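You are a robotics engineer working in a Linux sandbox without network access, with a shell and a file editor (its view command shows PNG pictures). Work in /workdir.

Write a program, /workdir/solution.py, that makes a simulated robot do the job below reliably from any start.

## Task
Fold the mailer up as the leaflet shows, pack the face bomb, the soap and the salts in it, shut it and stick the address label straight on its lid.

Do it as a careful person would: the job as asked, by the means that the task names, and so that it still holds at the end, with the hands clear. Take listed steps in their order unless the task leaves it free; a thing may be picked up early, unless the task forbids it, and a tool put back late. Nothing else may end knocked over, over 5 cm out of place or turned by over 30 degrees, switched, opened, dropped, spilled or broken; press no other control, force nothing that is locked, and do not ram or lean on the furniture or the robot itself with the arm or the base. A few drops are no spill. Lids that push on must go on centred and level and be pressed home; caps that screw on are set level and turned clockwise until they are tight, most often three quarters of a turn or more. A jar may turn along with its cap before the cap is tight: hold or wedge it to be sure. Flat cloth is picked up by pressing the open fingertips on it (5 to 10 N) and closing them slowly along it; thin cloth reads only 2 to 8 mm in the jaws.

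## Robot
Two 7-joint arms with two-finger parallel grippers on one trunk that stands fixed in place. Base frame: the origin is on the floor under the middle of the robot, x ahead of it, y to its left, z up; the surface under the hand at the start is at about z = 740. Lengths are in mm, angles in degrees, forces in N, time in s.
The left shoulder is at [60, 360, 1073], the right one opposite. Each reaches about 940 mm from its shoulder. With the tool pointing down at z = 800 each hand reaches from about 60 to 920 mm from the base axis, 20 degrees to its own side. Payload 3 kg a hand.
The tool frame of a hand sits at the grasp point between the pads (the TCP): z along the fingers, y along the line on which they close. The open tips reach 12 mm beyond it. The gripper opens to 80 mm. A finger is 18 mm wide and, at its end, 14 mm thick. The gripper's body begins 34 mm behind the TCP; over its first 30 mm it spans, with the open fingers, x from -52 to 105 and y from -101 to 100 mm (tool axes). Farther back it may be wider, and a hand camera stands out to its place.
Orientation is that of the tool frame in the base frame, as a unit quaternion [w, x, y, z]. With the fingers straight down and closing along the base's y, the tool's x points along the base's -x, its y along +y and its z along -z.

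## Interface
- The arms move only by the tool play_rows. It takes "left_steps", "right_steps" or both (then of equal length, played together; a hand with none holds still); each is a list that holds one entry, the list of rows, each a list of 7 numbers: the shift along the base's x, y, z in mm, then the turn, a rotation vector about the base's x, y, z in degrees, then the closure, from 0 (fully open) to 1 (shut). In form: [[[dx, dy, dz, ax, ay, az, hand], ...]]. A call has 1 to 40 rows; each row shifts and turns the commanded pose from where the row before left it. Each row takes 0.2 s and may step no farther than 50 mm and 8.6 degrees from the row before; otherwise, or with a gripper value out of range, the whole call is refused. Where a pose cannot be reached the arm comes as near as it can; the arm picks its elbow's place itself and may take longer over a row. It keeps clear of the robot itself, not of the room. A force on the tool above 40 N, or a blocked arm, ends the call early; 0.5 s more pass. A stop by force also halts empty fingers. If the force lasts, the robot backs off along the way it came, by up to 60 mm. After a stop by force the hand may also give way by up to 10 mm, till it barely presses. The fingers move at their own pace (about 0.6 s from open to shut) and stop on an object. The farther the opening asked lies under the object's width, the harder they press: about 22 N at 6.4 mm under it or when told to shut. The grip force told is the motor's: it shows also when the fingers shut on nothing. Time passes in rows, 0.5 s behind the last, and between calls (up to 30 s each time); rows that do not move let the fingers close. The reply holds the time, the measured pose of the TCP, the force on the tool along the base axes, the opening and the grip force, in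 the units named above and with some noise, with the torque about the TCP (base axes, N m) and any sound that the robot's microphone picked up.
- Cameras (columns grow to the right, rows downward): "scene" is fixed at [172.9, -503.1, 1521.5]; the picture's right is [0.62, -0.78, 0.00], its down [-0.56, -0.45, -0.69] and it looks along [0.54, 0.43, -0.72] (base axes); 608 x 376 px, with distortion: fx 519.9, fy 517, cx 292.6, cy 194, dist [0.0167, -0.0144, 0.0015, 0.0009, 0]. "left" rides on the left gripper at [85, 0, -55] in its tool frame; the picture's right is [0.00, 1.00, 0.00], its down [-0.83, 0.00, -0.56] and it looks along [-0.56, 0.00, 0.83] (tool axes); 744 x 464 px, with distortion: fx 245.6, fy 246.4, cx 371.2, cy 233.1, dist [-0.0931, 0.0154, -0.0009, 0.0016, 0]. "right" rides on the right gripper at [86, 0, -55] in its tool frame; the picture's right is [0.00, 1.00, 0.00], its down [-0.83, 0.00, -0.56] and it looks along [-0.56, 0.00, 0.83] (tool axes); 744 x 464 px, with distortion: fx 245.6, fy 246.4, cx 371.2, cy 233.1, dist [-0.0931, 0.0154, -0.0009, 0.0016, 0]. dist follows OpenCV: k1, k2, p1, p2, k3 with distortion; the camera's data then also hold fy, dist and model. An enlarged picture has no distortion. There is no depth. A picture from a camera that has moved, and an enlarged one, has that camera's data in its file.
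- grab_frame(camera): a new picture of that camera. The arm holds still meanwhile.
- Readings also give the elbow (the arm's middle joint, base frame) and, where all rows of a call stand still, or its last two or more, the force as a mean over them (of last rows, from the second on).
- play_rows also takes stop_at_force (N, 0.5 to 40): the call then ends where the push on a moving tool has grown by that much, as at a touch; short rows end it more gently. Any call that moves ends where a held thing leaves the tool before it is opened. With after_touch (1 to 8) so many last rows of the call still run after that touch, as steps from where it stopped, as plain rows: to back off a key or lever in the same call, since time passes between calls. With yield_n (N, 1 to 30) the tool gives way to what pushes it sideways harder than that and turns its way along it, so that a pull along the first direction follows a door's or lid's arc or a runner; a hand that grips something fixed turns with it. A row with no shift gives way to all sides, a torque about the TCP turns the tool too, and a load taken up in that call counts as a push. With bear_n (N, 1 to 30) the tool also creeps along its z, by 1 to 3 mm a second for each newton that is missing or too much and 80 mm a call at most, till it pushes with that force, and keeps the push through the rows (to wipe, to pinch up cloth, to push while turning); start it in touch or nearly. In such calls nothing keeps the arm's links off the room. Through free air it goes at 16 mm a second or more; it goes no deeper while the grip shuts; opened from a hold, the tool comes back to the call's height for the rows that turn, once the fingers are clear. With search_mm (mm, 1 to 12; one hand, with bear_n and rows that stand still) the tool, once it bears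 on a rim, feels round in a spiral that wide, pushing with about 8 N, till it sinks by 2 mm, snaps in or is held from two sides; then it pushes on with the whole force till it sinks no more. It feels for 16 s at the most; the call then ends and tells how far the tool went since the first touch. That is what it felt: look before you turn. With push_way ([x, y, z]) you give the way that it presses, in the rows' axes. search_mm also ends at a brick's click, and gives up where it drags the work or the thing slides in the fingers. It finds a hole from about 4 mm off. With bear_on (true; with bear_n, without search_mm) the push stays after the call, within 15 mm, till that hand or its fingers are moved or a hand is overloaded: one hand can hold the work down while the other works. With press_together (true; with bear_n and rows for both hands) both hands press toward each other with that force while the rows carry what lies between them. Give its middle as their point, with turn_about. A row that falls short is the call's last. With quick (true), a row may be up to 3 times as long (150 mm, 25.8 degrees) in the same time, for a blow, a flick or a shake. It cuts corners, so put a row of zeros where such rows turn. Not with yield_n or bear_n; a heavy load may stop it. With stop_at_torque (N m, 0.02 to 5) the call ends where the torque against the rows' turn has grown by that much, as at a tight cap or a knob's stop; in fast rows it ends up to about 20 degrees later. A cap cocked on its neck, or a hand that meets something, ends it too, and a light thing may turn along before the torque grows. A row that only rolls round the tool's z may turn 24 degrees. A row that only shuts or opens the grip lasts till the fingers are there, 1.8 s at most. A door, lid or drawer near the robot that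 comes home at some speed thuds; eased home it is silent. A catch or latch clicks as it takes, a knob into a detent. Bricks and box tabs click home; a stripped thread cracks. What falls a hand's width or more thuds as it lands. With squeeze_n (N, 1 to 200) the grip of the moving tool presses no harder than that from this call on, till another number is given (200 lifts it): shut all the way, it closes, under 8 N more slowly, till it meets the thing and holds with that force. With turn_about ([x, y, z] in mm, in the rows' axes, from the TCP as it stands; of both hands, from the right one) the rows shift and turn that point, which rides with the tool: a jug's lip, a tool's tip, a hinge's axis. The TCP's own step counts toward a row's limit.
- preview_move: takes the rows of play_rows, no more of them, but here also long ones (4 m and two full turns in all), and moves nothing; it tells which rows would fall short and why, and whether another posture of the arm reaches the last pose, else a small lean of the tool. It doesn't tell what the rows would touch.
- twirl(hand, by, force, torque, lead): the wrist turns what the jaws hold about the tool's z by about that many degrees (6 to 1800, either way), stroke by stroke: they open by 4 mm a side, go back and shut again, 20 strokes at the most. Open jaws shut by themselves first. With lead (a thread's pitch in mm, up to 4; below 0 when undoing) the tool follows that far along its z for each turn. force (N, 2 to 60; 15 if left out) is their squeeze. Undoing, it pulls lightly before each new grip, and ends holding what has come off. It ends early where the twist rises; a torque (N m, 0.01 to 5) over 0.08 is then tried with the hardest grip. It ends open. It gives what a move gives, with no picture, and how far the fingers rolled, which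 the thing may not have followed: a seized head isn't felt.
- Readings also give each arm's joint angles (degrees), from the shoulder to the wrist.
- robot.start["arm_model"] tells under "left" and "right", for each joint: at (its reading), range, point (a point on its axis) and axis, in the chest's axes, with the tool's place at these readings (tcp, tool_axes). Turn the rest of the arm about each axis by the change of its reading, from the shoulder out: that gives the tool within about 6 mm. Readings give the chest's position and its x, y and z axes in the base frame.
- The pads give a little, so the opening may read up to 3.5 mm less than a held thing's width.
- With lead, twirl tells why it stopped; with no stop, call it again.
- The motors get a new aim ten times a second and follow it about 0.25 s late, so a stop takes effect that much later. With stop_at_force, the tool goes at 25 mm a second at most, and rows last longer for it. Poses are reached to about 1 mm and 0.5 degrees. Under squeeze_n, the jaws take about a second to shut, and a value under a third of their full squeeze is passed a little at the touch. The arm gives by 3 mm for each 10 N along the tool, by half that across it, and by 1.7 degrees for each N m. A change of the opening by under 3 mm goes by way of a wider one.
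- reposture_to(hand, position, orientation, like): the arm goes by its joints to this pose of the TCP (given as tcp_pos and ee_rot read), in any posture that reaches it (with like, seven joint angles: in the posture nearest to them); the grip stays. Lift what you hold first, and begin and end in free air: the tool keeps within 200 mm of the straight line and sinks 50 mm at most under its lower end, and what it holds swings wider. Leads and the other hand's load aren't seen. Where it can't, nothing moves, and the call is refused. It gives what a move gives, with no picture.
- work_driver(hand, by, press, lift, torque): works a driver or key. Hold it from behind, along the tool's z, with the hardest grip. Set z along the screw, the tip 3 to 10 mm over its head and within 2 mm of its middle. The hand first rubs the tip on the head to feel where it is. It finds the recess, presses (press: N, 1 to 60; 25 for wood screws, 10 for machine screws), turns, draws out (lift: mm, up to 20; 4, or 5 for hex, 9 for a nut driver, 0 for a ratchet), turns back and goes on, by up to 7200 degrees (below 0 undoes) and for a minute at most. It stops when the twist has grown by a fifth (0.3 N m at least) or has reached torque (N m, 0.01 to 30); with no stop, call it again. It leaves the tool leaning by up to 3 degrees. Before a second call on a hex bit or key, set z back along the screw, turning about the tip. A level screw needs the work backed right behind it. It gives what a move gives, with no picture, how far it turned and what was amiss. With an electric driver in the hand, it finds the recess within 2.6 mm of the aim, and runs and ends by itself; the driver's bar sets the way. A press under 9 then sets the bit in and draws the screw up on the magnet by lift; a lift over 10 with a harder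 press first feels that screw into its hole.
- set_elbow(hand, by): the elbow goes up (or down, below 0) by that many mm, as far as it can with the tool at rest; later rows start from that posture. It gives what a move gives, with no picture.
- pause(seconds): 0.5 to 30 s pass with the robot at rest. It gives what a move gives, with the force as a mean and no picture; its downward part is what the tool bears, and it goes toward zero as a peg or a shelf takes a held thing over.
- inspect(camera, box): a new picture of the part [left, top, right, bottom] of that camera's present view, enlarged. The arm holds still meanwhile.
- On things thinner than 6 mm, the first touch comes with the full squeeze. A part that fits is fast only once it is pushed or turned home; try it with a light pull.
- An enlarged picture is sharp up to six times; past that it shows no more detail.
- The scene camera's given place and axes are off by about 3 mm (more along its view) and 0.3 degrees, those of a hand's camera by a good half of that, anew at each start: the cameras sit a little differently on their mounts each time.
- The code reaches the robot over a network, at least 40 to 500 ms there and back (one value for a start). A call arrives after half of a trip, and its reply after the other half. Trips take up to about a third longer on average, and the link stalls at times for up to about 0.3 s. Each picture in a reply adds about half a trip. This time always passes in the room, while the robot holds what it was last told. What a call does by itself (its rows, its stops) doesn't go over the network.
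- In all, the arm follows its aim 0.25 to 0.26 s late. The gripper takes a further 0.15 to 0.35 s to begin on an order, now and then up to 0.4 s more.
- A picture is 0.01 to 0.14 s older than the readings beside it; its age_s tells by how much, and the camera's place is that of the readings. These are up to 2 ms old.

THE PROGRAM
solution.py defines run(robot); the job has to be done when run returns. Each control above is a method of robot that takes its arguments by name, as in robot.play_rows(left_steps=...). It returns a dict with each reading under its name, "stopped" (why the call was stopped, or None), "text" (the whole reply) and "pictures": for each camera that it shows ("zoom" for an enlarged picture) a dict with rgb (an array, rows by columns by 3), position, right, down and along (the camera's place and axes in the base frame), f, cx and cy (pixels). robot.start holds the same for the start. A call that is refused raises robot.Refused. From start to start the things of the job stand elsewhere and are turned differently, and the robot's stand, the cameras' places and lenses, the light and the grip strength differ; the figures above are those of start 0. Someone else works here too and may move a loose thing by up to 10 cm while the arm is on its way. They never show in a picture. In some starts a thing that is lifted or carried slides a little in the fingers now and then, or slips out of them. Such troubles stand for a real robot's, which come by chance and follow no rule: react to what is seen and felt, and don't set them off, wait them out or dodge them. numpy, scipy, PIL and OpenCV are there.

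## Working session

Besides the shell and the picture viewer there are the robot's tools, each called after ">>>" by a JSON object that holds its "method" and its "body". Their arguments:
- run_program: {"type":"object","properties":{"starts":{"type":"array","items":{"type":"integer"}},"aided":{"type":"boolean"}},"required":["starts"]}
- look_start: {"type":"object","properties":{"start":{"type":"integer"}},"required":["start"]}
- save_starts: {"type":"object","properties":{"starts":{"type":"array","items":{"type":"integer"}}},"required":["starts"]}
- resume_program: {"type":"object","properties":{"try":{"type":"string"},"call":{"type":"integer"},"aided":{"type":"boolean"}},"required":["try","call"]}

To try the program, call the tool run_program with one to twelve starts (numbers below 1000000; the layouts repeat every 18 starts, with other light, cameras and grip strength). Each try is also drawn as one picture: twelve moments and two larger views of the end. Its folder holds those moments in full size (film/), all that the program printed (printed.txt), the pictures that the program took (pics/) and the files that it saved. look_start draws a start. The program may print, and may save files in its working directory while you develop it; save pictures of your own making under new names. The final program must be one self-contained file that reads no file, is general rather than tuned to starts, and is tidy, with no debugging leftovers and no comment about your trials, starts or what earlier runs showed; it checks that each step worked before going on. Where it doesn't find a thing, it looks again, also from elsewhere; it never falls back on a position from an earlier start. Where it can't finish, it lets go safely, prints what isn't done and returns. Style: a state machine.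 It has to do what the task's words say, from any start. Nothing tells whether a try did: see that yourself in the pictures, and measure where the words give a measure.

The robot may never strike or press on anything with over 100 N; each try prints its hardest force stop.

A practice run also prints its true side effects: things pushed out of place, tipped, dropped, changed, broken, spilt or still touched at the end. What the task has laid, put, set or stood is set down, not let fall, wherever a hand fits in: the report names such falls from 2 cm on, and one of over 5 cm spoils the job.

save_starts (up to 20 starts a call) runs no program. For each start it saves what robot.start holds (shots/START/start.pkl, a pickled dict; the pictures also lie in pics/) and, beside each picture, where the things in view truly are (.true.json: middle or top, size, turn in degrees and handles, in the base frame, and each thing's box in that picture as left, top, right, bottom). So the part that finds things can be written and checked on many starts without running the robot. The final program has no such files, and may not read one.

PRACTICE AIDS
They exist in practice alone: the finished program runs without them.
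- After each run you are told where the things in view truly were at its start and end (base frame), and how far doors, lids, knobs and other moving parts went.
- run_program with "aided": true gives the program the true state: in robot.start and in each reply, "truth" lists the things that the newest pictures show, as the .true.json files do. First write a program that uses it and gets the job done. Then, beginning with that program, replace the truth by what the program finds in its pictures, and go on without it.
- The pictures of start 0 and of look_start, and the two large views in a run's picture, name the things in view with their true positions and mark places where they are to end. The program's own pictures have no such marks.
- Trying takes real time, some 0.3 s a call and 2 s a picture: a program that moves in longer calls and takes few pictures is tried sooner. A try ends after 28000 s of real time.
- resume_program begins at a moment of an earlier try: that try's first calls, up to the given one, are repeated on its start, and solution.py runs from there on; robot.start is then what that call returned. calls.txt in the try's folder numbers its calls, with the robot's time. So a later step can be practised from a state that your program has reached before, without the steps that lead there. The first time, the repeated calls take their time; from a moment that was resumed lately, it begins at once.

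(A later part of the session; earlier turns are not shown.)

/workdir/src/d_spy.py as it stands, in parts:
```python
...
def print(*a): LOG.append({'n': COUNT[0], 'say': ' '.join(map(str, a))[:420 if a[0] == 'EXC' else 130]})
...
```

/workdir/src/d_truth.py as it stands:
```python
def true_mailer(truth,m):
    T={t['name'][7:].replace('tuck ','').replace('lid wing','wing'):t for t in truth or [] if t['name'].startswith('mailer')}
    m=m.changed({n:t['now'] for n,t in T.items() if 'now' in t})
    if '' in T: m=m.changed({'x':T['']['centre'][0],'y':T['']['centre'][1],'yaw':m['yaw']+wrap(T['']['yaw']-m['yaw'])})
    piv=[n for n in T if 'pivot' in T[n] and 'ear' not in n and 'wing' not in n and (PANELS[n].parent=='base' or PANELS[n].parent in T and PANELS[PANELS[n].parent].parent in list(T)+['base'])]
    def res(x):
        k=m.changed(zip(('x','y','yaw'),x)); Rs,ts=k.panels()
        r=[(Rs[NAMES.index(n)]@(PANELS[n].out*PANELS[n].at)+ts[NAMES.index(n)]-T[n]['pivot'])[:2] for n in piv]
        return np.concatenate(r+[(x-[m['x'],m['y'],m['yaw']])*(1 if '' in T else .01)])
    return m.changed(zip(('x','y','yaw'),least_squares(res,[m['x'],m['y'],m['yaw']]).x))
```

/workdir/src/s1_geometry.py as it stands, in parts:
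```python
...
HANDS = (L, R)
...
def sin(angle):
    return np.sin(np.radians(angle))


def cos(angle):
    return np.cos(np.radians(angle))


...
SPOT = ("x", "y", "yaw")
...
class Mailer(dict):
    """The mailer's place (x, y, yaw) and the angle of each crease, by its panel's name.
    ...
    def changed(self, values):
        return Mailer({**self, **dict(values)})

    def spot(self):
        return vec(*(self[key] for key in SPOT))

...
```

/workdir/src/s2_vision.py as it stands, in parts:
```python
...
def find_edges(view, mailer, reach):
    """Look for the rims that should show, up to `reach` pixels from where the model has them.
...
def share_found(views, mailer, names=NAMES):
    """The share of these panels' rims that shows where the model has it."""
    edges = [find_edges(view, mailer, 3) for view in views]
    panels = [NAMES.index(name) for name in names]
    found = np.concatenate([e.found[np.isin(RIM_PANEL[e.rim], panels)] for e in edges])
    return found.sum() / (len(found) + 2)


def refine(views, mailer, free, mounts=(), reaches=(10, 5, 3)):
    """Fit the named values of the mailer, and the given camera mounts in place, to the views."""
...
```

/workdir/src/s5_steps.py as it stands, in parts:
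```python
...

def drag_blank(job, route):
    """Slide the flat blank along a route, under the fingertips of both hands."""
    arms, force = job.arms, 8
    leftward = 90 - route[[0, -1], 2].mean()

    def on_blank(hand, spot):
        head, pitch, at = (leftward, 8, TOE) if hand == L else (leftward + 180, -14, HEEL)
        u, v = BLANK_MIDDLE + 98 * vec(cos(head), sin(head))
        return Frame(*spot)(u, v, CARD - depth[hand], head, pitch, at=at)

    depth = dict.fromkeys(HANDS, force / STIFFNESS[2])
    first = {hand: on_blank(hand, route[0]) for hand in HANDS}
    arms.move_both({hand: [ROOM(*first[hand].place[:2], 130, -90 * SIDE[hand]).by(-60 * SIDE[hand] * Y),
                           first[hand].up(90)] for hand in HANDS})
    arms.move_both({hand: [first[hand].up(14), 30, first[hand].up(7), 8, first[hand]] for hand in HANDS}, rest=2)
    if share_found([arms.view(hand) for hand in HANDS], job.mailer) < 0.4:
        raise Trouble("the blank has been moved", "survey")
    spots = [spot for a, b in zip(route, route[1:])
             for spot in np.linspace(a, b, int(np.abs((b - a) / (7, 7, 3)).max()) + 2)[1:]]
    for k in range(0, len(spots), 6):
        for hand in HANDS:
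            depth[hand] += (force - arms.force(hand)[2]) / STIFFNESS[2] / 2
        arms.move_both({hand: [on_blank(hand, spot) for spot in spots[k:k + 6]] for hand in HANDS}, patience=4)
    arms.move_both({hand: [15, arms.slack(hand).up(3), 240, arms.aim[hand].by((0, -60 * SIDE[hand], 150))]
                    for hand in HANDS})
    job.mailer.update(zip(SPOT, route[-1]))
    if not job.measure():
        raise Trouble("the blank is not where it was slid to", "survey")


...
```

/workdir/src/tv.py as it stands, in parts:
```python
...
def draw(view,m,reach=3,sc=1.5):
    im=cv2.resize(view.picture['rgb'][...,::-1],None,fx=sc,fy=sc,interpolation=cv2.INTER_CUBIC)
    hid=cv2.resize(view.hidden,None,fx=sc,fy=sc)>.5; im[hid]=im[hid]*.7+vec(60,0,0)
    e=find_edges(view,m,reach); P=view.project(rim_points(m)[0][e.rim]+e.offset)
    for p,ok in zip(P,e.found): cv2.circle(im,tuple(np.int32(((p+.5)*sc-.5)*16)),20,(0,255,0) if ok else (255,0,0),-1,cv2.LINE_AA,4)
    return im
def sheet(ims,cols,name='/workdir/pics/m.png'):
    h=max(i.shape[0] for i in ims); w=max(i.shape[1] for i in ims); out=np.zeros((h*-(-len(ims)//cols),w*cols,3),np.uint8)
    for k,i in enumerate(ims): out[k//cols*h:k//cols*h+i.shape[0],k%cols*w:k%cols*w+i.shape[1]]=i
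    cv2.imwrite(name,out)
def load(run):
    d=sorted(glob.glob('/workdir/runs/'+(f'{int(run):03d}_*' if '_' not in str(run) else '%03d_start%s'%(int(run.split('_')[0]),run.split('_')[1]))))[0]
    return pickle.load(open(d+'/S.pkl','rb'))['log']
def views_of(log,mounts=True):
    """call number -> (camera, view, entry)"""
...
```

View /workdir/pics/m.png

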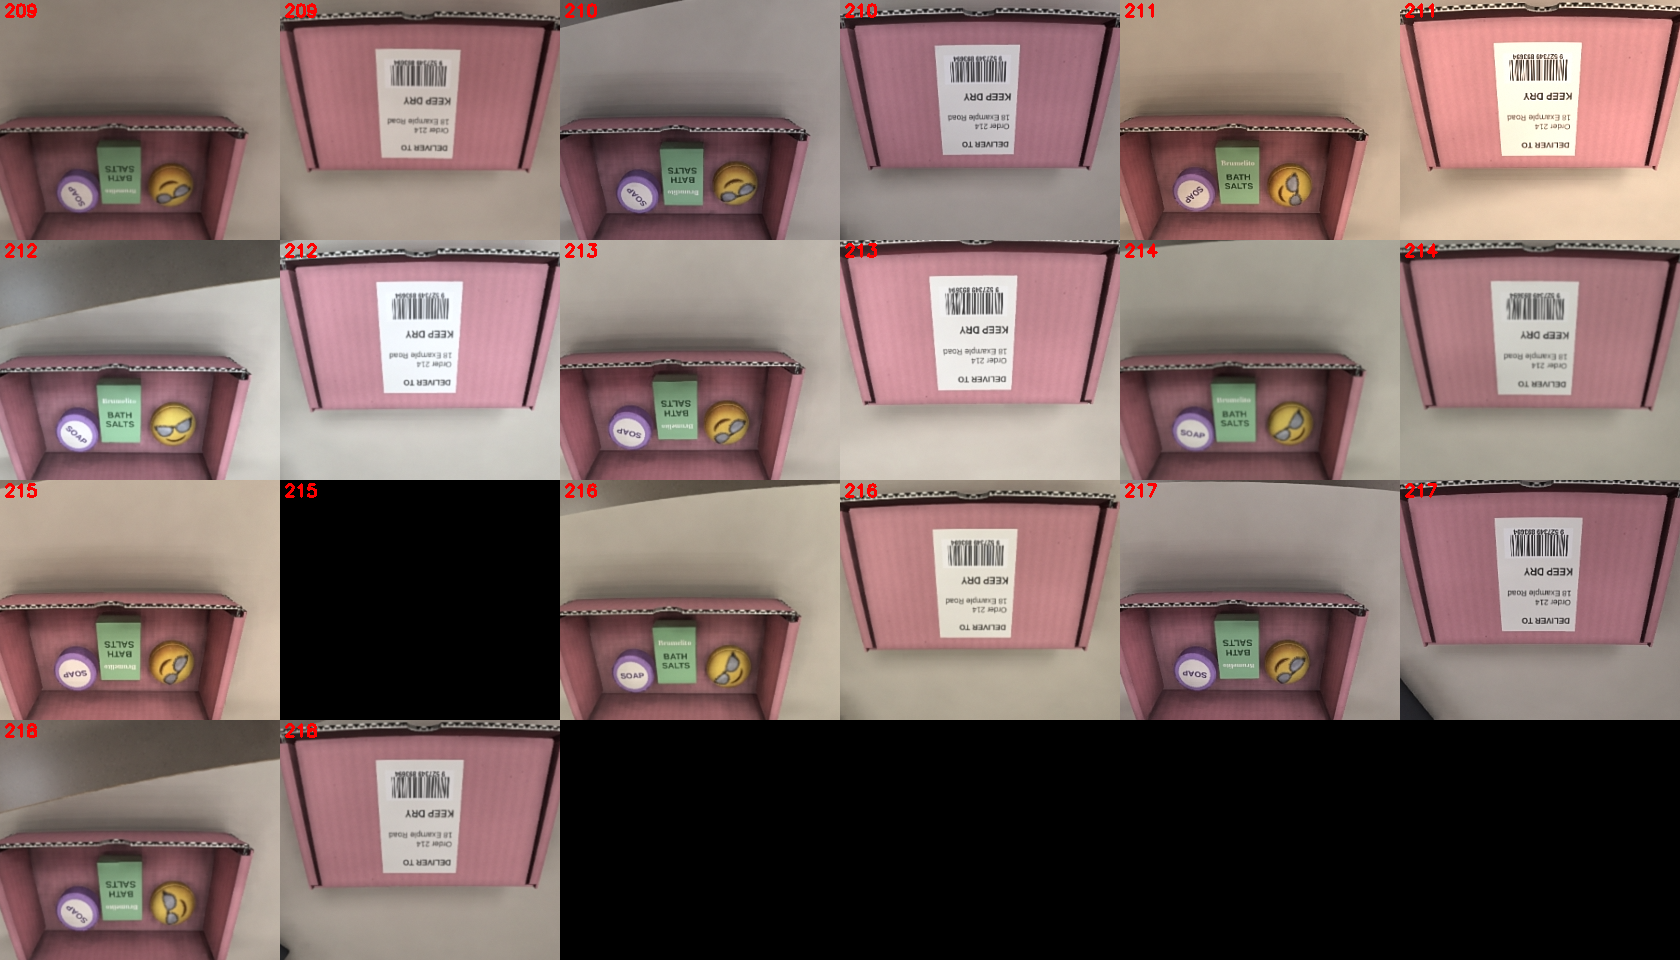

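```bash
cd /workdir; for f in $(ls runs/085_start215/pics/*_left.json | tail -3); do echo $f $(cut -c1-50 $f); done; ./mk "=back crease"
```

```text
runs/085_start215/pics/439_left.json {"position": [742.7, -43.2, 1068.3], "right": [-0.
runs/085_start215/pics/463_left.json {"position": [514.8, -17.3, 993.3], "right": [0.11
runs/085_start215/pics/466_left.json {"position": [455.2, 223.2, 1017.4], "right": [0.9
```

>>> {"method": "run_program", "body": {"starts": [212,213,215,217], "aided": true}}

```text
start 212: the program ran to its end; ended at 274 s after 147 calls; force stops 1, the hardest at 40 N; side effects: none; picture: runs/086_start212/film.png
truly, at the start (base frame, mm): mailer middle [690.0, -65.0, 741.0], turned 91.0 degrees; face bomb middle [635.0, 222.0, 756.0], turned -29.0 degrees; mailer inside top [686.0, -65.0, 743.0], turned 91.0 degrees; soap middle [594.0, 296.0, 754.0], turned 29.0 degrees; salts middle [553.0, 371.0, 755.0], turned 29.0 degrees; address label middle [636.0, -426.0, 815.0], turned -115.0 degrees; mailer left back ear middle [610.0, -185.0, 741.0], turned to 0.0 degrees (shut 90.0, open 0.0); mailer left lid wing middle [527.0, -175.0, 741.0], turned to 0.0 degrees (shut 90.0, open 0.0); mailer left wall top middle [692.0, -225.0, 741.0], turned to 0.0 degrees (shut 90.0, open 0.0); mailer left outer wall middle [692.0, -192.0, 741.0], turned to -0.0 degrees (shut 90.0, open 0.0); mailer left inner wall middle [693.0, -257.0, 741.0], turned to 0.0 degrees (shut 90.0, open 0.0); mailer back wall middle [607.0, -66.0, 741.0], turned to -0.0 degrees (shut 90.0, open 0.0); mailer lid middle [526.0, -67.0, 741.0], turned to -0.0 degrees (shut 90.0, open 0.0); mailer left front ear middle [773.0, -183.0, 741.0], turned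 to -0.0 degrees (shut 90.0, open 0.0); label feeder middle [675.0, -445.0, 777.0], turned -115.0 degrees; mailer tuck flap middle [448.0, -68.0, 741.0], turned to -0.0 degrees (shut 90.0, open 0.0)
truly, at the end (base frame, mm): mailer middle [554.0, -119.0, 742.0], turned -100.0 degrees; face bomb middle [635.0, 222.0, 756.0], turned -29.0 degrees; mailer inside top [558.0, -119.0, 743.0], turned -100.0 degrees; address label middle [636.0, -426.0, 815.0], turned -115.0 degrees; mailer left front ear middle [515.0, 8.0, 769.0], turned to -13.2 degrees (shut 90.0, open 0.0); mailer right front ear middle [474.0, -224.0, 769.0], turned to -13.2 degrees (shut 90.0, open 0.0); mailer left wall top middle [582.0, 39.0, 742.0], turned to -0.0 degrees (shut 90.0, open 0.0); mailer right wall top middle [527.0, -276.0, 742.0], turned to -0.0 degrees (shut 90.0, open 0.0); mailer left outer wall middle [576.0, 7.0, 742.0], turned to 0.1 degrees (shut 90.0, open 0.0); mailer right outer wall middle [532.0, -244.0, 742.0], turned to 0.0 degrees (shut 90.0, open 0.0); mailer left inner wall middle [587.0, 70.0, 742.0], turned to -0.0 degrees (shut 90.0, open 0.0); mailer right inner wall middle [521.0, -307.0, 742.0], turned to -0.0 degrees (shut 90.0, open 0.0); mailer front wall middle [500.0, -109.0, 770.0], turned to 87.7 degrees (shut 90.0, open 0.0); mailer left back ear middle [655.0, -16.0, 742.0], turned to 0.4 degrees (shut 90.0, open 0.0); mailer right back ear middle [614.0, -249.0, 742.0], turned to 0.1 degrees (shut 90.0, open 0.0); mailer back wall middle [636.0, -133.0, 742.0], turned to 0.0 degrees (shut 90.0, open 0.0)
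truly, parts that move: mailer left back ear turns from 90 (shut) to 0 (open) degrees: 0 at the start, 0 to 0.4 on the way, 0.4 at the end; mailer left lid wing turns from 90 (shut) to 0 (open) degrees: 0 at the start, 0 to 0.3 on the way, 0.3 at the end; mailer left wall top turns from 90 (shut) to 0 (open) degrees: 0 at the start, 0 to 0 on the way, -0 at the end; mailer left outer wall turns from 90 (shut) to 0 (open) degrees: -0 at the start, -0 to 0.1 on the way, 0.1 at the end; mailer left inner wall turns from 90 (shut) to 0 (open) degrees: 0 at the start, 0 to 0 on the way, -0 at the end; mailer back wall turns from 90 (shut) to 0 (open) degrees: -0 at the start, -0.1 to 0.1 on the way, 0 at the end; mailer lid turns from 90 (shut) to 0 (open) degrees: -0 at the start, -0.1 to 0.1 on the way, -0.1 at the end; mailer left front ear turns from 90 (shut) to 0 (open) degrees: -0 at the start, -27.9 to 0.1 on the way, -13.2 at the end

start 213: the program ran to its end; ended at 208 s after 114 calls; force stops 2, the hardest at 40 N; side effects: none; picture: runs/086_start213/film.png
truly, at the start (base frame, mm): mailer middle [611.0, 29.0, 741.0], turned 151.0 degrees; face bomb middle [425.0, 352.0, 756.0], turned -163.0 degrees; mailer inside top [609.0, 25.0, 743.0], turned 151.0 degrees; soap middle [507.0, 329.0, 754.0], turned -105.0 degrees; salts middle [589.0, 307.0, 755.0], turned -105.0 degrees; address label middle [565.0, -329.0, 815.0], turned -121.0 degrees; order pan middle [507.0, 329.0, 745.0], turned -105.0 degrees; mailer right lid wing middle [436.0, -62.0, 741.0], turned to 0.0 degrees (shut 90.0, open 0.0); mailer lid middle [531.0, -114.0, 741.0], turned to -0.0 degrees (shut 90.0, open 0.0); mailer right back ear middle [468.0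, 16.0, 741.0], turned to 0.0 degrees (shut 90.0, open 0.0); mailer back wall middle [571.0, -44.0, 741.0], turned to -0.0 degrees (shut 90.0, open 0.0); mailer right inner wall middle [444.0, 123.0, 741.0], turned to 0.0 degrees (shut 90.0, open 0.0); mailer right front ear middle [548.0, 158.0, 741.0], turned to -0.0 degrees (shut 90.0, open 0.0); mailer tuck flap middle [493.0, -182.0, 741.0], turned to -0.0 degrees (shut 90.0, open 0.0); mailer right wall top middle [472.0, 107.0, 741.0], turned to 0.0 degrees (shut 90.0, open 0.0); mailer right outer wall middle [500.0, 91.0, 741.0], turned to -0.0 degrees (shut 90.0, open 0.0)
truly, at the end (base frame, mm): mailer middle [546.0, -12.0, 742.0], turned -95.0 degrees; face bomb middle [425.0, 352.0, 756.0], turned -163.0 degrees; mailer inside top [550.0, -13.0, 743.0], turned -95.0 degrees; soap middle [507.0, 329.0, 754.0], turned -105.0 degrees; salts middle [589.0, 307.0, 755.0], turned -105.0 degrees; address label middle [565.0, -329.0, 815.0], turned -121.0 degrees; mailer right front ear middle [477.0, -125.0, 769.0], turned to -13.2 degrees (shut 90.0, open 0.0); mailer left front ear middle [496.0, 110.0, 769.0], turned to -13.2 degrees (shut 90.0, open 0.0); mailer left wall top middle [559.0, 147.0, 742.0], turned to -0.0 degrees (shut 90.0, open 0.0); mailer right wall top middle [534.0, -172.0, 742.0], turned to -0.0 degrees (shut 90.0, open 0.0); mailer left outer wall middle [557.0, 115.0, 742.0], turned to 0.0 degrees (shut 90.0, open 0.0); mailer right outer wall middle [536.0, -140.0, 742.0], turned to 0.0 degrees (shut 90.0, open 0.0); mailer left inner wall middle [562.0, 179.0, 742.0], turned to -0.0 degrees (shut 90.0, open 0.0); mailer right inner wall middle [531.0, -203.0, 742.0], turned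 to -0.0 degrees (shut 90.0, open 0.0); mailer front wall middle [491.0, -8.0, 770.0], turned to 87.6 degrees (shut 90.0, open 0.0); mailer left back ear middle [637.0, 99.0, 742.0], turned to 0.3 degrees (shut 90.0, open 0.0)
truly, parts that move: mailer right lid wing turns from 90 (shut) to 0 (open) degrees: 0 at the start, 0 to 0.4 on the way, 0.4 at the end; mailer lid turns from 90 (shut) to 0 (open) degrees: -0 at the start, -0 to 0.1 on the way, -0 at the end; mailer right back ear turns from 90 (shut) to 0 (open) degrees: 0 at the start, 0 to 0.4 on the way, 0 at the end; mailer back wall turns from 90 (shut) to 0 (open) degrees: -0 at the start, -0.1 to -0 on the way, 0 at the end; mailer right inner wall turns from 90 (shut) to 0 (open) degrees: 0 at the start, 0 to 0 on the way, -0 at the end; mailer right front ear turns from 90 (shut) to 0 (open) degrees: -0 at the start, -27.9 to 0.1 on the way, -13.2 at the end; mailer tuck flap turns from 90 (shut) to 0 (open) degrees: -0 at the start, -0 to 0.4 on the way, 0.4 at the end; mailer right wall top turns from 90 (shut) to 0 (open) degrees: 0 at the start, 0 to 0 on the way, -0 at the end

start 215: the program ran to its end; ended at 176 s after 80 calls; force stops 2, the hardest at 40 N; side effects: none; picture: runs/086_start215/film.png
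truly, at the start (base frame, mm): mailer middle [548.0, -18.0, 741.0], turned -97.0 degrees; face bomb middle [472.0, 265.0, 756.0], turned -139.0 degrees; mailer inside top [552.0, -18.0, 743.0], turned -97.0 degrees; soap middle [556.0, 279.0, 754.0], turned -81.0 degrees; salts middle [640.0, 292.0, 755.0], turned -81.0 degrees; address label middle [600.0, -459.0, 815.0], turned -70.0 degrees; order pan middle [556.0, 279.0, 745.0], turned -81.0 degrees; mailer left inner wall middle [570.0, 173.0, 741.0], turned to 0.0 degrees (shut 90.0, open 0.0); mailer right back ear middle [616.0, -145.0, 741.0], turned to 0.0 degrees (shut 90.0, open 0.0); mailer right lid wing middle [700.0, -144.0, 741.0], turned to 0.0 degrees (shut 90.0, open 0.0); mailer left wall top middle [567.0, 141.0, 741.0], turned to 0.0 degrees (shut 90.0, open 0.0); mailer right inner wall middle [526.0, -208.0, 741.0], turned to 0.0 degrees (shut 90.0, open 0.0); mailer left front ear middle [481.0, 110.0, 741.0], turned to -0.0 degrees (shut 90.0, open 0.0); mailer right wall top middle [530.0, -176.0, 741.0], turned to 0.0 degrees (shut 90.0, open 0.0); label feeder middle [640.0, -444.0, 777.0], turned -70.0 degrees; mailer left outer wall middle [563.0, 109.0, 741.0], turned to -0.0 degrees (shut 90.0, open 0.0)
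truly, at the end (base frame, mm): mailer middle [551.0, -27.0, 742.0], turned -92.0 degrees; face bomb middle [472.0, 265.0, 756.0], turned -139.0 degrees; mailer inside top [555.0, -28.0, 743.0], turned -92.0 degrees; soap middle [556.0, 279.0, 754.0], turned -81.0 degrees; salts middle [640.0, 292.0, 755.0], turned -81.0 degrees; address label middle [600.0, -459.0, 815.0], turned -70.0 degrees; mailer left front ear middle [498.0, 93.0, 769.0], turned to -1.1 degrees (shut 90.0, open 0.0); mailer right front ear middle [489.0, -144.0, 769.0], turned to -1.1 degrees (shut 90.0, open 0.0); mailer left wall top middle [557.0, 132.0, 742.0], turned to -0.0 degrees (shut 90.0, open 0.0); mailer left outer wall middle [555.0, 100.0, 742.0], turned to 0.1 degrees (shut 90.0, open 0.0); mailer left inner wall middle [558.0, 164.0, 742.0], turned to -0.0 degrees (shut 90.0, open 0.0); mailer right wall top middle [544.0, -187.0, 742.0], turned to -0.0 degrees (shut 90.0, open 0.0); mailer right outer wall middle [546.0, -155.0, 742.0], turned to 0.0 degrees (shut 90.0, open 0.0); mailer right inner wall middle [543.0, -219.0, 742.0], turned to -0.0 degrees (shut 90.0, open 0.0); mailer front wall middle [494.0, -25.0, 770.0], turned to 84.1 degrees (shut 90.0, open 0.0); mailer left back ear middle [637.0, 88.0, 742.0], turned to 0.1 degrees (shut 90.0, open 0.0)
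truly, parts that move: mailer left inner wall turns from 90 (shut) to 0 (open) degrees: 0 at the start, 0 to 0 on the way, -0 at the end; mailer right back ear turns from 90 (shut) to 0 (open) degrees: 0 at the start, 0 to 0.2 on the way, 0.2 at the end; mailer right lid wing turns from 90 (shut) to 0 (open) degrees: 0 at the start, 0 to 0 on the way, 0 at the end; mailer left wall top turns from 90 (shut) to 0 (open) degrees: 0 at the start, 0 to 0 on the way, -0 at the end; mailer right inner wall turns from 90 (shut) to 0 (open) degrees: 0 at the start, 0 to 0 on the way, -0 at the end; mailer left front ear turns from 90 (shut) to 0 (open) degrees: -0 at the start, -12.9 to -0 on the way, -1.1 at the end; mailer right wall top turns from 90 (shut) to 0 (open) degrees: 0 at the start, 0 to 0 on the way, -0 at the end; mailer left outer wall turns from 90 (shut) to 0 (open) degrees: -0 at the start, -0 to 0.3 on the way, 0.1 at the end

start 217: the program ran to its end; ended at 273 s after 122 calls; force stops 1, the hardest at 40 N; side effects: none; picture: runs/086_start217/film.png
truly, at the start (base frame, mm): mailer middle [658.0, 89.0, 741.0], turned 139.0 degrees; face bomb middle [532.0, 411.0, 756.0], turned -154.0 degrees; mailer inside top [655.0, 86.0, 743.0], turned 139.0 degrees; soap middle [617.0, 402.0, 754.0], turned -96.0 degrees; salts middle [702.0, 394.0, 755.0], turned -96.0 degrees; address label middle [618.0, -216.0, 815.0], turned -73.0 degrees; label feeder middle [659.0, -203.0, 777.0], turned -73.0 degrees; mailer left lid wing middle [630.0, -106.0, 741.0], turned to 0.0 degrees (shut 90.0, open 0.0); order pan middle [617.0, 402.0, 745.0], turned -96.0 degrees; mailer left back ear middle [693.0, -51.0, 741.0], turned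 to 0.0 degrees (shut 90.0, open 0.0); mailer lid middle [549.0, -34.0, 741.0], turned to -0.0 degrees (shut 90.0, open 0.0); mailer tuck flap middle [498.0, -92.0, 741.0], turned to -0.0 degrees (shut 90.0, open 0.0); mailer right front ear middle [623.0, 229.0, 741.0], turned to -0.0 degrees (shut 90.0, open 0.0); mailer right inner wall middle [514.0, 216.0, 741.0], turned to 0.0 degrees (shut 90.0, open 0.0); mailer back wall middle [603.0, 27.0, 741.0], turned to -0.0 degrees (shut 90.0, open 0.0); mailer right wall top middle [538.0, 195.0, 741.0], turned to 0.0 degrees (shut 90.0, open 0.0)
truly, at the end (base frame, mm): mailer middle [527.0, 46.0, 742.0], turned -97.0 degrees; face bomb middle [532.0, 411.0, 756.0], turned -154.0 degrees; mailer inside top [531.0, 45.0, 743.0], turned -97.0 degrees; soap middle [617.0, 402.0, 754.0], turned -96.0 degrees; salts middle [702.0, 394.0, 755.0], turned -96.0 degrees; address label middle [618.0, -216.0, 815.0], turned -73.0 degrees; mailer right front ear middle [453.0, -64.0, 769.0], turned to -13.2 degrees (shut 90.0, open 0.0); mailer left front ear middle [481.0, 170.0, 769.0], turned to -13.2 degrees (shut 90.0, open 0.0); mailer right wall top middle [508.0, -113.0, 742.0], turned to 0.0 degrees (shut 90.0, open 0.0); mailer left wall top middle [546.0, 205.0, 742.0], turned to 0.0 degrees (shut 90.0, open 0.0); mailer right outer wall middle [512.0, -81.0, 742.0], turned to 0.0 degrees (shut 90.0, open 0.0); mailer left outer wall middle [542.0, 172.0, 742.0], turned to 0.0 degrees (shut 90.0, open 0.0); mailer left inner wall middle [550.0, 236.0, 742.0], turned to 0.0 degrees (shut 90.0, open 0.0); mailer right inner wall middle [504.0, -144.0, 742.0], turned to -0.0 degrees (shut 90.0, open 0.0); mailer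 front wall middle [472.0, 53.0, 770.0], turned to 87.6 degrees (shut 90.0, open 0.0); mailer left back ear middle [622.0, 154.0, 742.0], turned to 0.3 degrees (shut 90.0, open 0.0)
truly, parts that move: mailer left lid wing turns from 90 (shut) to 0 (open) degrees: 0 at the start, 0 to 0.3 on the way, 0.3 at the end; mailer left back ear turns from 90 (shut) to 0 (open) degrees: 0 at the start, 0 to 0.3 on the way, 0.3 at the end; mailer lid turns from 90 (shut) to 0 (open) degrees: -0 at the start, -0 to 0.1 on the way, -0 at the end; mailer tuck flap turns from 90 (shut) to 0 (open) degrees: -0 at the start, -0 to 0.3 on the way, 0.3 at the end; mailer right front ear turns from 90 (shut) to 0 (open) degrees: -0 at the start, -27.9 to 0.2 on the way, -13.2 at the end; mailer right inner wall turns from 90 (shut) to 0 (open) degrees: 0 at the start, 0 to 0 on the way, -0 at the end; mailer back wall turns from 90 (shut) to 0 (open) degrees: -0 at the start, -0.1 to 0.1 on the way, 0 at the end; mailer right wall top turns from 90 (shut) to 0 (open) degrees: 0 at the start, 0 to 0 on the way, 0 at the end
```

```bash
cd /workdir; ./inc 086; echo; ./lg 086_212 16 70 | grep -v -e sure -e scan -e rvey; echo; ./lg 086_215 16 80 | grep -v -e sure -e scan -e rvey
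```

```text
086_start212 !46 place blank: the blank has been moved [115 JOLT l r3] 
086_start213 [24 JOLT l r2] [38 JOLT r r6] 
086_start215 [31 JOLT l r3] [62 JOLT l r4] 
086_start217 [16 right : row 17 (row 17: the arm would meet the other arm; short by 9.0 mm and 7] !16 place blank: the right hand cannot reach [48 JOLT l r6] 

16 lank L(58,-22,90) R(-71,125,92)
17 lank L(59,-21,4.2)(-0,3,6) R(-71,126,5)(-1,2,7)
20 lank L(50,6,4.1)(1,-3,6) R(-115,112,5)(2,3,10) M(-11,7,10)
21 lank L(46,39,4.2)(-0,-3,7) R(-142,96,5.0)(1,4,10) M(-14,20,21)
22 lank L(48,70,4.2)(2,-2,8) R(-149,74,5.0)(-1,4,7) M(-8,31,33)
23 lank L(43,99,4.2)(1,-3,6) R(-148,49,5)(-1,1,6) M(-2,42,46)
24 lank L(31,124,4.3)(3,-3,9) R(-137,25,5)(-3,3,8) M(3,53,59)
25 lank L(14,147,4.3)(5,-1,10) R(-122,5,5)(-2,-0,9) M(6,63,70)
26 lank L(73,148,151) R(-181,5,152) M(6,65,71)
   seen (625,-60,161) (-0.1,-0.4,0.1)
29 lank L(-46,-32,91) R(55,136,92)
30 lank L(-46,-31,4.3)(-1,0,3) R(55,136,4.8)(3,3,10)
33 lank L(-24,-36,4.3)(-3,2,5) R(33,150,5)(3,-2,10) M(1,3,7)
34 lank L(-1,-36,4.1)(-3,-2,8) R(6,160,5.0)(3,-0,6) M(5,8,16)
35 lank L(22,-30,4.1)(-2,-3,7) R(-21,161,5)(5,0,8) M(5,10,22)
36 lank L(45,-18,3.9)(-3,-4,8) R(-45,156,5)(4,3,10) M(8,13,30)
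37 lank L(66,0,4.0)(-1,-1,6) R(-66,144,5)(3,2,8) M(14,16,39)
38 lank L(83,21,4.0)(0,-3,9) R(-84,126,5)(0,2,9) M(18,18,48)
39 lank L(89,37,4.2)(-0,-5,10) R(-90,113,5.0)(2,3,7) M(21,18,53)
40 lank L(109,-15,149) R(-107,168,152) M(22,19,53)
   seen (598,-72,214) (-0.1,-0.6,0.0)
43 lank L(-73,-3,92) R(92,100,91)
44 lank L(-75,-3,4.1)(1,-2,6) R(90,101,5)(3,-0,7)
!46 place blank: the blank has been moved
!46 == recover
47 back_off:673 L(-80,-7,46)
48 back_off:675 L(-119,-64,225)
49 back_off:673 R(82,97,46)
50 back_off:675 R(121,154,223)
   seen (598,-72,214) (-0.3,-0.1,-0.2)
!70 == place blank

16 lank L(-87,32,92) R(107,53,93)
17 lank L(-88,36,4.1)(-1,-2,7) R(107,54,4.9)(2,-3,7)
20 lank L(-76,30,4.2)(2,3,6) R(116,58,5)(2,-1,6) M(11,-1,3)
21 lank L(-142,24,150) R(177,64,152) M(11,-2,3)
   seen (546,-27,266) (0.4,0.9,-0.1)
!23 == front crease
   seen (546,-27,266) (0.3,1.1,-0.1) F=-1
29 wall L(-13,18,19)w70 R(119,-140,159)
30 ress L(-11,18,7)(-1,-1,9)w70
31 ress L(-11,18,7)w70  JOLT l r3
33 ress L(-11,19,7)(-3,-5,14)w70 M(2,0,0)
34 ress L(-11,19,7)(-5,-6,23)w70
35 ress L(-11,19,7)(-2,0,21)w70 M(2,0,0)
36 ress M(2,0,0)
37 ress M(2,0,0)
38 edge L(-11,19,6)(-1,2,25)w70 R(30,-128,2.2) M(2,0,0)
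39 edge R(31,-121,0.7)(2,-2,-0) M(2,0,0)
40 edge M(2,0,0)
41 edge R(31,-121,0.6)(-1,-6,2) M(2,0,0)
42 edge L(-10,19,6)(-0,5,23)w70 R(30,-115,19)(3,-11,-1) M(2,1,0) F=22
43 wall M(2,1,0)
44 wall R(141,-129,169) M(2,1,0) F=9
45 ease L(-11,19,10)w70 M(2,1,0)
46 ease L(-100,1,179)w70 M(2,1,0)
   seen (547,-28,266) (0.1,0.9,-0.2) F=8
!51 == front wall
52 wall L(-8,20,19)w70 R(120,-140,159)
53 ress L(-9,19,7)(-0,-3,10)w70
54 ress L(-9,19,6)(-3,-5,23)w70
55 ress L(-9,19,6)(-0,-1,23)w70
56 ress L(-9,19,6)(2,3,20)w70
57 ress L(-9,19,6)(5,4,23)w70
58 edge R(31,-127,1.8)
59 edge R(30,-122,1.0)
60 edge R(30,-121,1.3)(-1,-4,0)
62 edge L(-8,19,7)(3,1,5)w70 R(32,-119,3.0)(2,-0,0) M(1,2,1)  JOLT l r4
63 edge L(-9,20,6)(1,4,26)w70 R(29,-120,3.4) M(0,3,1)
64 edge M(0,3,1)
65 edge R(28,-114,20)(1,-6,-1) M(0,3,1) F=21
66 push R(27,-113,23)(0,-8,-1) M(0,3,1)
67 push M(0,3,1) F=27
68 push R(27,-109,29)(-1,-8,0) M(0,3,1) F=32
69 push R(27,-105,32)(-0,-9,1) M(0,3,1) F=37
70 wall R(29,-95,34)(1,-6,-1) M(0,3,1) F=47
71 push R(29,-23,28)(3,-8,13) M(-0,3,1) F=140 feL=-10 feR=-10
72 wall M(-0,3,1) feL=-13 feR=-13
73 wall R(139,-131,169) M(0,3,1) F=84 feL=-1 feR=-1
74 ease L(-12,22,10)w70 M(-1,4,1)
75 ease L(-100,2,180)w70 M(-1,4,1)
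   seen (551,-27,268) (0.4,0.6,-0.1) F=84 feL=-1 feR=-1
!80 == back crease
```

```bash
cd /workdir/src; cat > t20.py <<'E'
import sys
from tv import *
ims=[]
for d in sorted(glob.glob('/workdir/runs/08[46]_*/S.pkl')):
    log=pickle.load(open(d,'rb'))['log']; V=views_of(log)
    ns=[n for n,(c,v,e) in V.items() if 'drag_blank' in dict(e['where']) and 'measure' not in dict(e['where'])]
    for a,b in zip(ns[::2],ns[1::2]):
        vs=[V[a][1](),V[b][1]()]; m=Mailer(V[a][2]['mailer'])
        def sh(m,r):
            f=np.concatenate([find_edges(v,m,r).found for v in vs]); return f.sum()/(len(f)+2)
        k=refine(vs,m,SPOT)
        wrong=[share_found(vs,refine(vs,m.changed({'x':m['x']+40*cos(t),'y':m['y']+40*sin(t)}),SPOT)) for t in (0,100,200,300)]
        print(d.split('/')[-2],a,'%.2f %.2f %.2f'%(sh(m,3),sh(m,8),sh(k,3)),k.spot()-m.spot(),np.round(wrong,2).tolist())
        if sh(m,3)<.4: ims+=[draw(v,m,sc=1) for v in vs]
sheet(ims,2)
E
python3 t20.py
```

```text
084_start200 18 0.92 0.98 0.93 [0.4 0.2 0.1] [0.05, 0.36, 0.02, 0.24]
084_start201 18 0.89 0.98 0.92 [ 0.6 -0.4 -0. ] [0.27, 0.53, 0.02, 0.4]
084_start201 29 0.93 0.97 0.93 [-0.1  0.2 -0.1] [0.09, 0.62, 0.03, 0.71]
084_start202 24 0.85 0.97 0.86 [-0.2 -0.4  0. ] [0.01, 0.28, 0.01, 0.24]
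084_start203 18 0.84 0.96 0.88 [ 0.7 -0.3 -0. ] [0.01, 0.32, 0.11, 0.28]
084_start204 18 0.74 0.97 0.85 [ 0.1 -0.7 -0.2] [0.01, 0.58, 0.02, 0.26]
084_start205 18 0.77 0.94 0.86 [ 0.9 -0.8  0.1] [0.21, 0.07, 0.35, 0.15]
084_start205 31 0.83 0.98 0.93 [ 0.4 -0.9 -0. ] [0.11, 0.39, 0.02, 0.27]
084_start205 42 0.87 0.97 0.91 [ 0.8  0.5 -0.1] [0.04, 0.34, 0.02, 0.34]
084_start206 18 0.93 0.98 0.93 [-0.4  0.1 -0. ] [0.03, 0.34, 0.93, 0.33]
084_start207 18 0.93 0.98 0.90 [ 0.1 -0.3  0.1] [0.03, 0.22, 0.02, 0.37]
084_start207 35 0.94 0.98 0.95 [-0.   0.3 -0.1] [0.03, 0.32, 0.02, 0.3]
084_start208 18 0.82 0.88 0.84 [ 0.2 -0.2 -0. ] [0.01, 0.33, 0.36, 0.26]
086_start212 18 0.47 0.70 0.69 [ 0.9 -0.5 -0.3] [0.04, 0.04, 0.04, 0.02]
086_start212 31 0.47 0.51 0.49 [ 0.8 -0.5  0. ] [0.07, 0.17, 0.09, 0.17]
086_start212 45 0.39 0.42 0.38 [-0.2 -0.3 -0. ] [0.0, 0.01, 0.05, 0.05]
086_start212 73 0.40 0.42 0.37 [ 0.1 -0.4  0.1] [0.0, 0.02, 0.06, 0.05]
086_start212 84 0.44 0.46 0.44 [-0.1 -0.  -0. ] [0.0, 0.0, 0.0, 0.01]
086_start212 92 0.55 0.59 0.56 [-0. -0. -0.] [0.01, 0.04, 0.02, 0.03]
086_start213 18 0.88 0.94 0.86 [0.2 0.2 0. ] [0.1, 0.14, 0.1, 0.07]
086_start213 34 0.85 0.94 0.88 [0.1 0.6 0.2] [0.06, 0.07, 0.87, 0.0]
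086_start213 48 0.82 0.97 0.76 [-0.6  0.1 -0.1] [0.34, 0.0, 0.1, 0.13]
086_start213 58 0.82 0.97 0.86 [-0.3  0.  -0.1] [0.01, 0.59, 0.14, 0.15]
086_start215 18 0.84 0.97 0.87 [-0.3 -0.7 -0.1] [0.02, 0.29, 0.01, 0.34]
086_start217 28 0.89 0.96 0.90 [-0.1 -0.1 -0. ] [0.03, 0.1, 0.19, 0.11]
086_start217 42 0.85 0.95 0.82 [ 0.2 -0.4 -0.2] [0.08, 0.06, 0.18, 0.01]
086_start217 57 0.83 0.96 0.87 [ 0.8  0.8 -0.1] [0.09, 0.23, 0.06, 0.02]
086_start217 68 0.94 0.97 0.90 [ 0.2  0.4 -0.1] [0.03, 0.9, 0.01, 0.26]
```

View /workdir/pics/m.png

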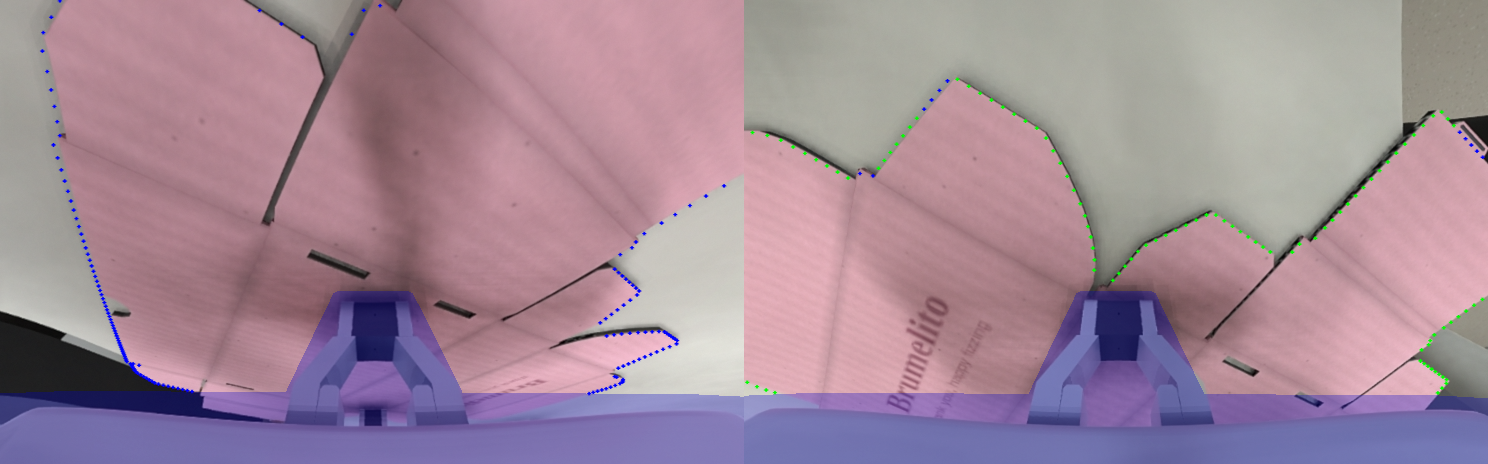

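```bash
cd /workdir/src; cat > t21.py <<'E'
import sys
from tv import *
def cast(im):
    rgb = cv2.GaussianBlur(np.float32(im), (0, 0), 0.7)
    dull = rgb[(rgb.min(2) > 0.75 * rgb.max(2)) & (rgb.min(2) > 50)]
    return np.median(dull / dull.mean(1, keepdims=True), 0)
np.set_printoptions(precision=3)
for d in sorted(glob.glob('/workdir/runs/08[45]_*')):
    for c in HANDS:
        fs=sorted(glob.glob(d+'/pics/*_%s.png'%c)); C=np.array([cast(cv2.imread(f)[...,::-1]) for f in fs]); med=np.median(C,0)
        dev=np.abs(C-med).max(1)
        print(d[-3:],c[0],med,'start',C[0]-med,'1st',C[1]-med,'p90 %.3f'%np.percentile(dev,90),[(fs[k].split('/')[-1][:3],round(float(dev[k]),2)) for k in np.flatnonzero(dev>.025)][:8])
E
python3 t21.py
```

```text
200 l [1.047 1.    0.947] start [-0.001  0.005 -0.   ] 1st [ 0.     0.004 -0.002] p90 0.023 [('098', 0.04), ('143', 0.04), ('154', 0.04)]
200 r [1.061 0.998 0.937] start [ 0.005  0.    -0.007] 1st [ 0.006 -0.001 -0.008] p90 0.020 [('176', 0.03)]
201 l [1.089 1.012 0.897] start [-0.002  0.001  0.001] 1st [-0.001  0.002 -0.001] p90 0.021 [('112', 0.03), ('154', 0.03), ('165', 0.03)]
201 r [1.075 1.014 0.909] start [ 0.003  0.001 -0.005] 1st [ 0.007 -0.001 -0.009] p90 0.017 [('174', 0.03), ('185', 0.03)]
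202 l [1.107 0.992 0.898] start [-0.001  0.002  0.001] 1st [ 0.001  0.003 -0.002] p90 0.011 []
202 r [1.033 1.014 0.95 ] start [ 0.003  0.001 -0.005] 1st [ 0.009 -0.002 -0.011] p90 0.015 [('173', 0.03), ('184', 0.03), ('191', 0.03), ('211', 0.03)]
203 l [1.066 0.998 0.93 ] start [-0.001  0.003  0.   ] 1st [ 0.001  0.005 -0.002] p90 0.016 []
203 r [1.101 1.006 0.893] start [ 0.     0.002 -0.003] 1st [-0.001  0.001 -0.003] p90 0.007 []
204 l [1.062 1.003 0.932] start [-0.001  0.002 -0.   ] 1st [ 0.     0.003 -0.002] p90 0.014 []
204 r [1.065 1.006 0.927] start [-0.001  0.001 -0.001] 1st [ 0.001  0.    -0.002] p90 0.017 []
205 l [1.074 1.003 0.921] start [-0.002  0.002 -0.   ] 1st [-0.001  0.003 -0.001] p90 0.011 []
205 r [1.065 1.    0.933] start [ 0.001  0.001 -0.002] 1st [ 0.002  0.    -0.003] p90 0.016 []
206 l [1.091 1.011 0.896] start [-0.004  0.002  0.002] 1st [-0.005  0.002  0.004] p90 0.017 []
206 r [1.085 1.017 0.897] start [ 0.003  0.002 -0.005] 1st [ 0.004  0.001 -0.006] p90 0.017 [('322', 0.03), ('329', 0.03)]
207 l [1.076 0.999 0.922] start [-0.004  0.001  0.003] 1st [-0.003  0.003  0.001] p90 0.022 [('160', 0.03), ('171', 0.03), ('232', 0.03), ('258', 0.03), ('264', 0.03)]
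207 r [1.052 1.017 0.93 ] start [-0.002  0.002 -0.   ] 1st [ 0.001  0.001 -0.004] p90 0.010 []
208 l [1.096 1.015 0.886] start [-0.001  0.002 -0.001] 1st [-0.     0.002 -0.001] p90 0.010 []
208 r [1.1   1.008 0.892] start [-0.001  0.     0.001] 1st [-0.001  0.001 -0.002] p90 0.009 []
209 l [1.084 0.996 0.918] start [-0.004  0.002  0.002] 1st [-0.005  0.001  0.004] p90 0.022 [('189', 0.03), ('199', 0.03)]
209 r [1.062 0.998 0.938] start [ 0.003 -0.001 -0.003] 1st [ 0.004 -0.    -0.004] p90 0.013 []
210 l [1.04  0.989 0.969] start [-0.003  0.002  0.001] 1st [-0.002  0.003 -0.   ] p90 0.013 []
210 r [1.03  0.991 0.976] start [ 0.002  0.001 -0.003] 1st [ 0.005  0.001 -0.006] p90 0.012 []
211 l [1.131 1.002 0.866] start [-0.002  0.001  0.001] 1st [-0.002  0.002 -0.001] p90 0.006 []
211 r [1.029 1.021 0.948] start [ 0.004  0.001 -0.005] 1st [ 0.006  0.001 -0.008] p90 0.012 []
212 l [1.015 1.006 0.976] start [-0.003  0.002  0.001] 1st [-0.002  0.002  0.   ] p90 0.037 [('021', 0.04), ('038', 0.04), ('056', 0.14), ('091', 0.13), ('123', 0.14), ('154', 0.14), ('166', 0.12), ('198', 0.09)]
212 r [1.017 1.017 0.962] start [ 0.     0.001 -0.   ] 1st [ 0.004  0.001 -0.003] p90 0.014 [('022', 0.05), ('039', 0.13)]
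213 l [1.045 1.002 0.95 ] start [-0.001  0.001 -0.   ] 1st [-0.002  0.002  0.001] p90 0.012 []
213 r [1.04  1.009 0.949] start [ 0.002  0.001 -0.004] 1st [ 0.005  0.001 -0.007] p90 0.016 []
214 l [1.045 1.016 0.936] start [-0.     0.002 -0.   ] 1st [-0.     0.003 -0.001] p90 0.015 []
214 r [1.04  1.009 0.949] start [ 0.002  0.001 -0.004] 1st [ 0.004  0.001 -0.005] p90 0.013 [('207', 0.03), ('217', 0.03)]
215 l [1.098 1.001 0.898] start [-0.001  0.002 -0.001] 1st [-0.001  0.003 -0.001] p90 0.020 [('305', 0.03)]
215 r [1.113 1.006 0.882] start [-0.004  0.001  0.001] 1st [-0.003  0.001 -0.001] p90 0.011 []
216 l [1.075 1.013 0.909] start [-0.001  0.004 -0.   ] 1st [-0.     0.004 -0.001] p90 0.021 [('155', 0.03), ('166', 0.03)]
216 r [1.053 1.023 0.922] start [ 0.003  0.001 -0.004] 1st [ 0.003  0.    -0.005] p90 0.018 []
217 l [1.051 0.989 0.954] start [-0.001  0.005 -0.   ] 1st [-0.001  0.004 -0.   ] p90 0.020 []
217 r [1.073 0.992 0.931] start [ 0.003  0.002 -0.003] 1st [ 0.011 -0.003 -0.012] p90 0.024 [('246', 0.03), ('256', 0.03), ('263', 0.03), ('270', 0.03), ('289', 0.03)]
218 l [1.062 0.998 0.935] start [-0.002  0.004  0.001] 1st [ 0.     0.004 -0.002] p90 0.022 [('110', 0.03), ('153', 0.04), ('164', 0.04)]
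218 r [1.034 1.007 0.954] start [ 0.006 -0.    -0.008] 1st [ 0.008 -0.001 -0.01 ] p90 0.018 []
```

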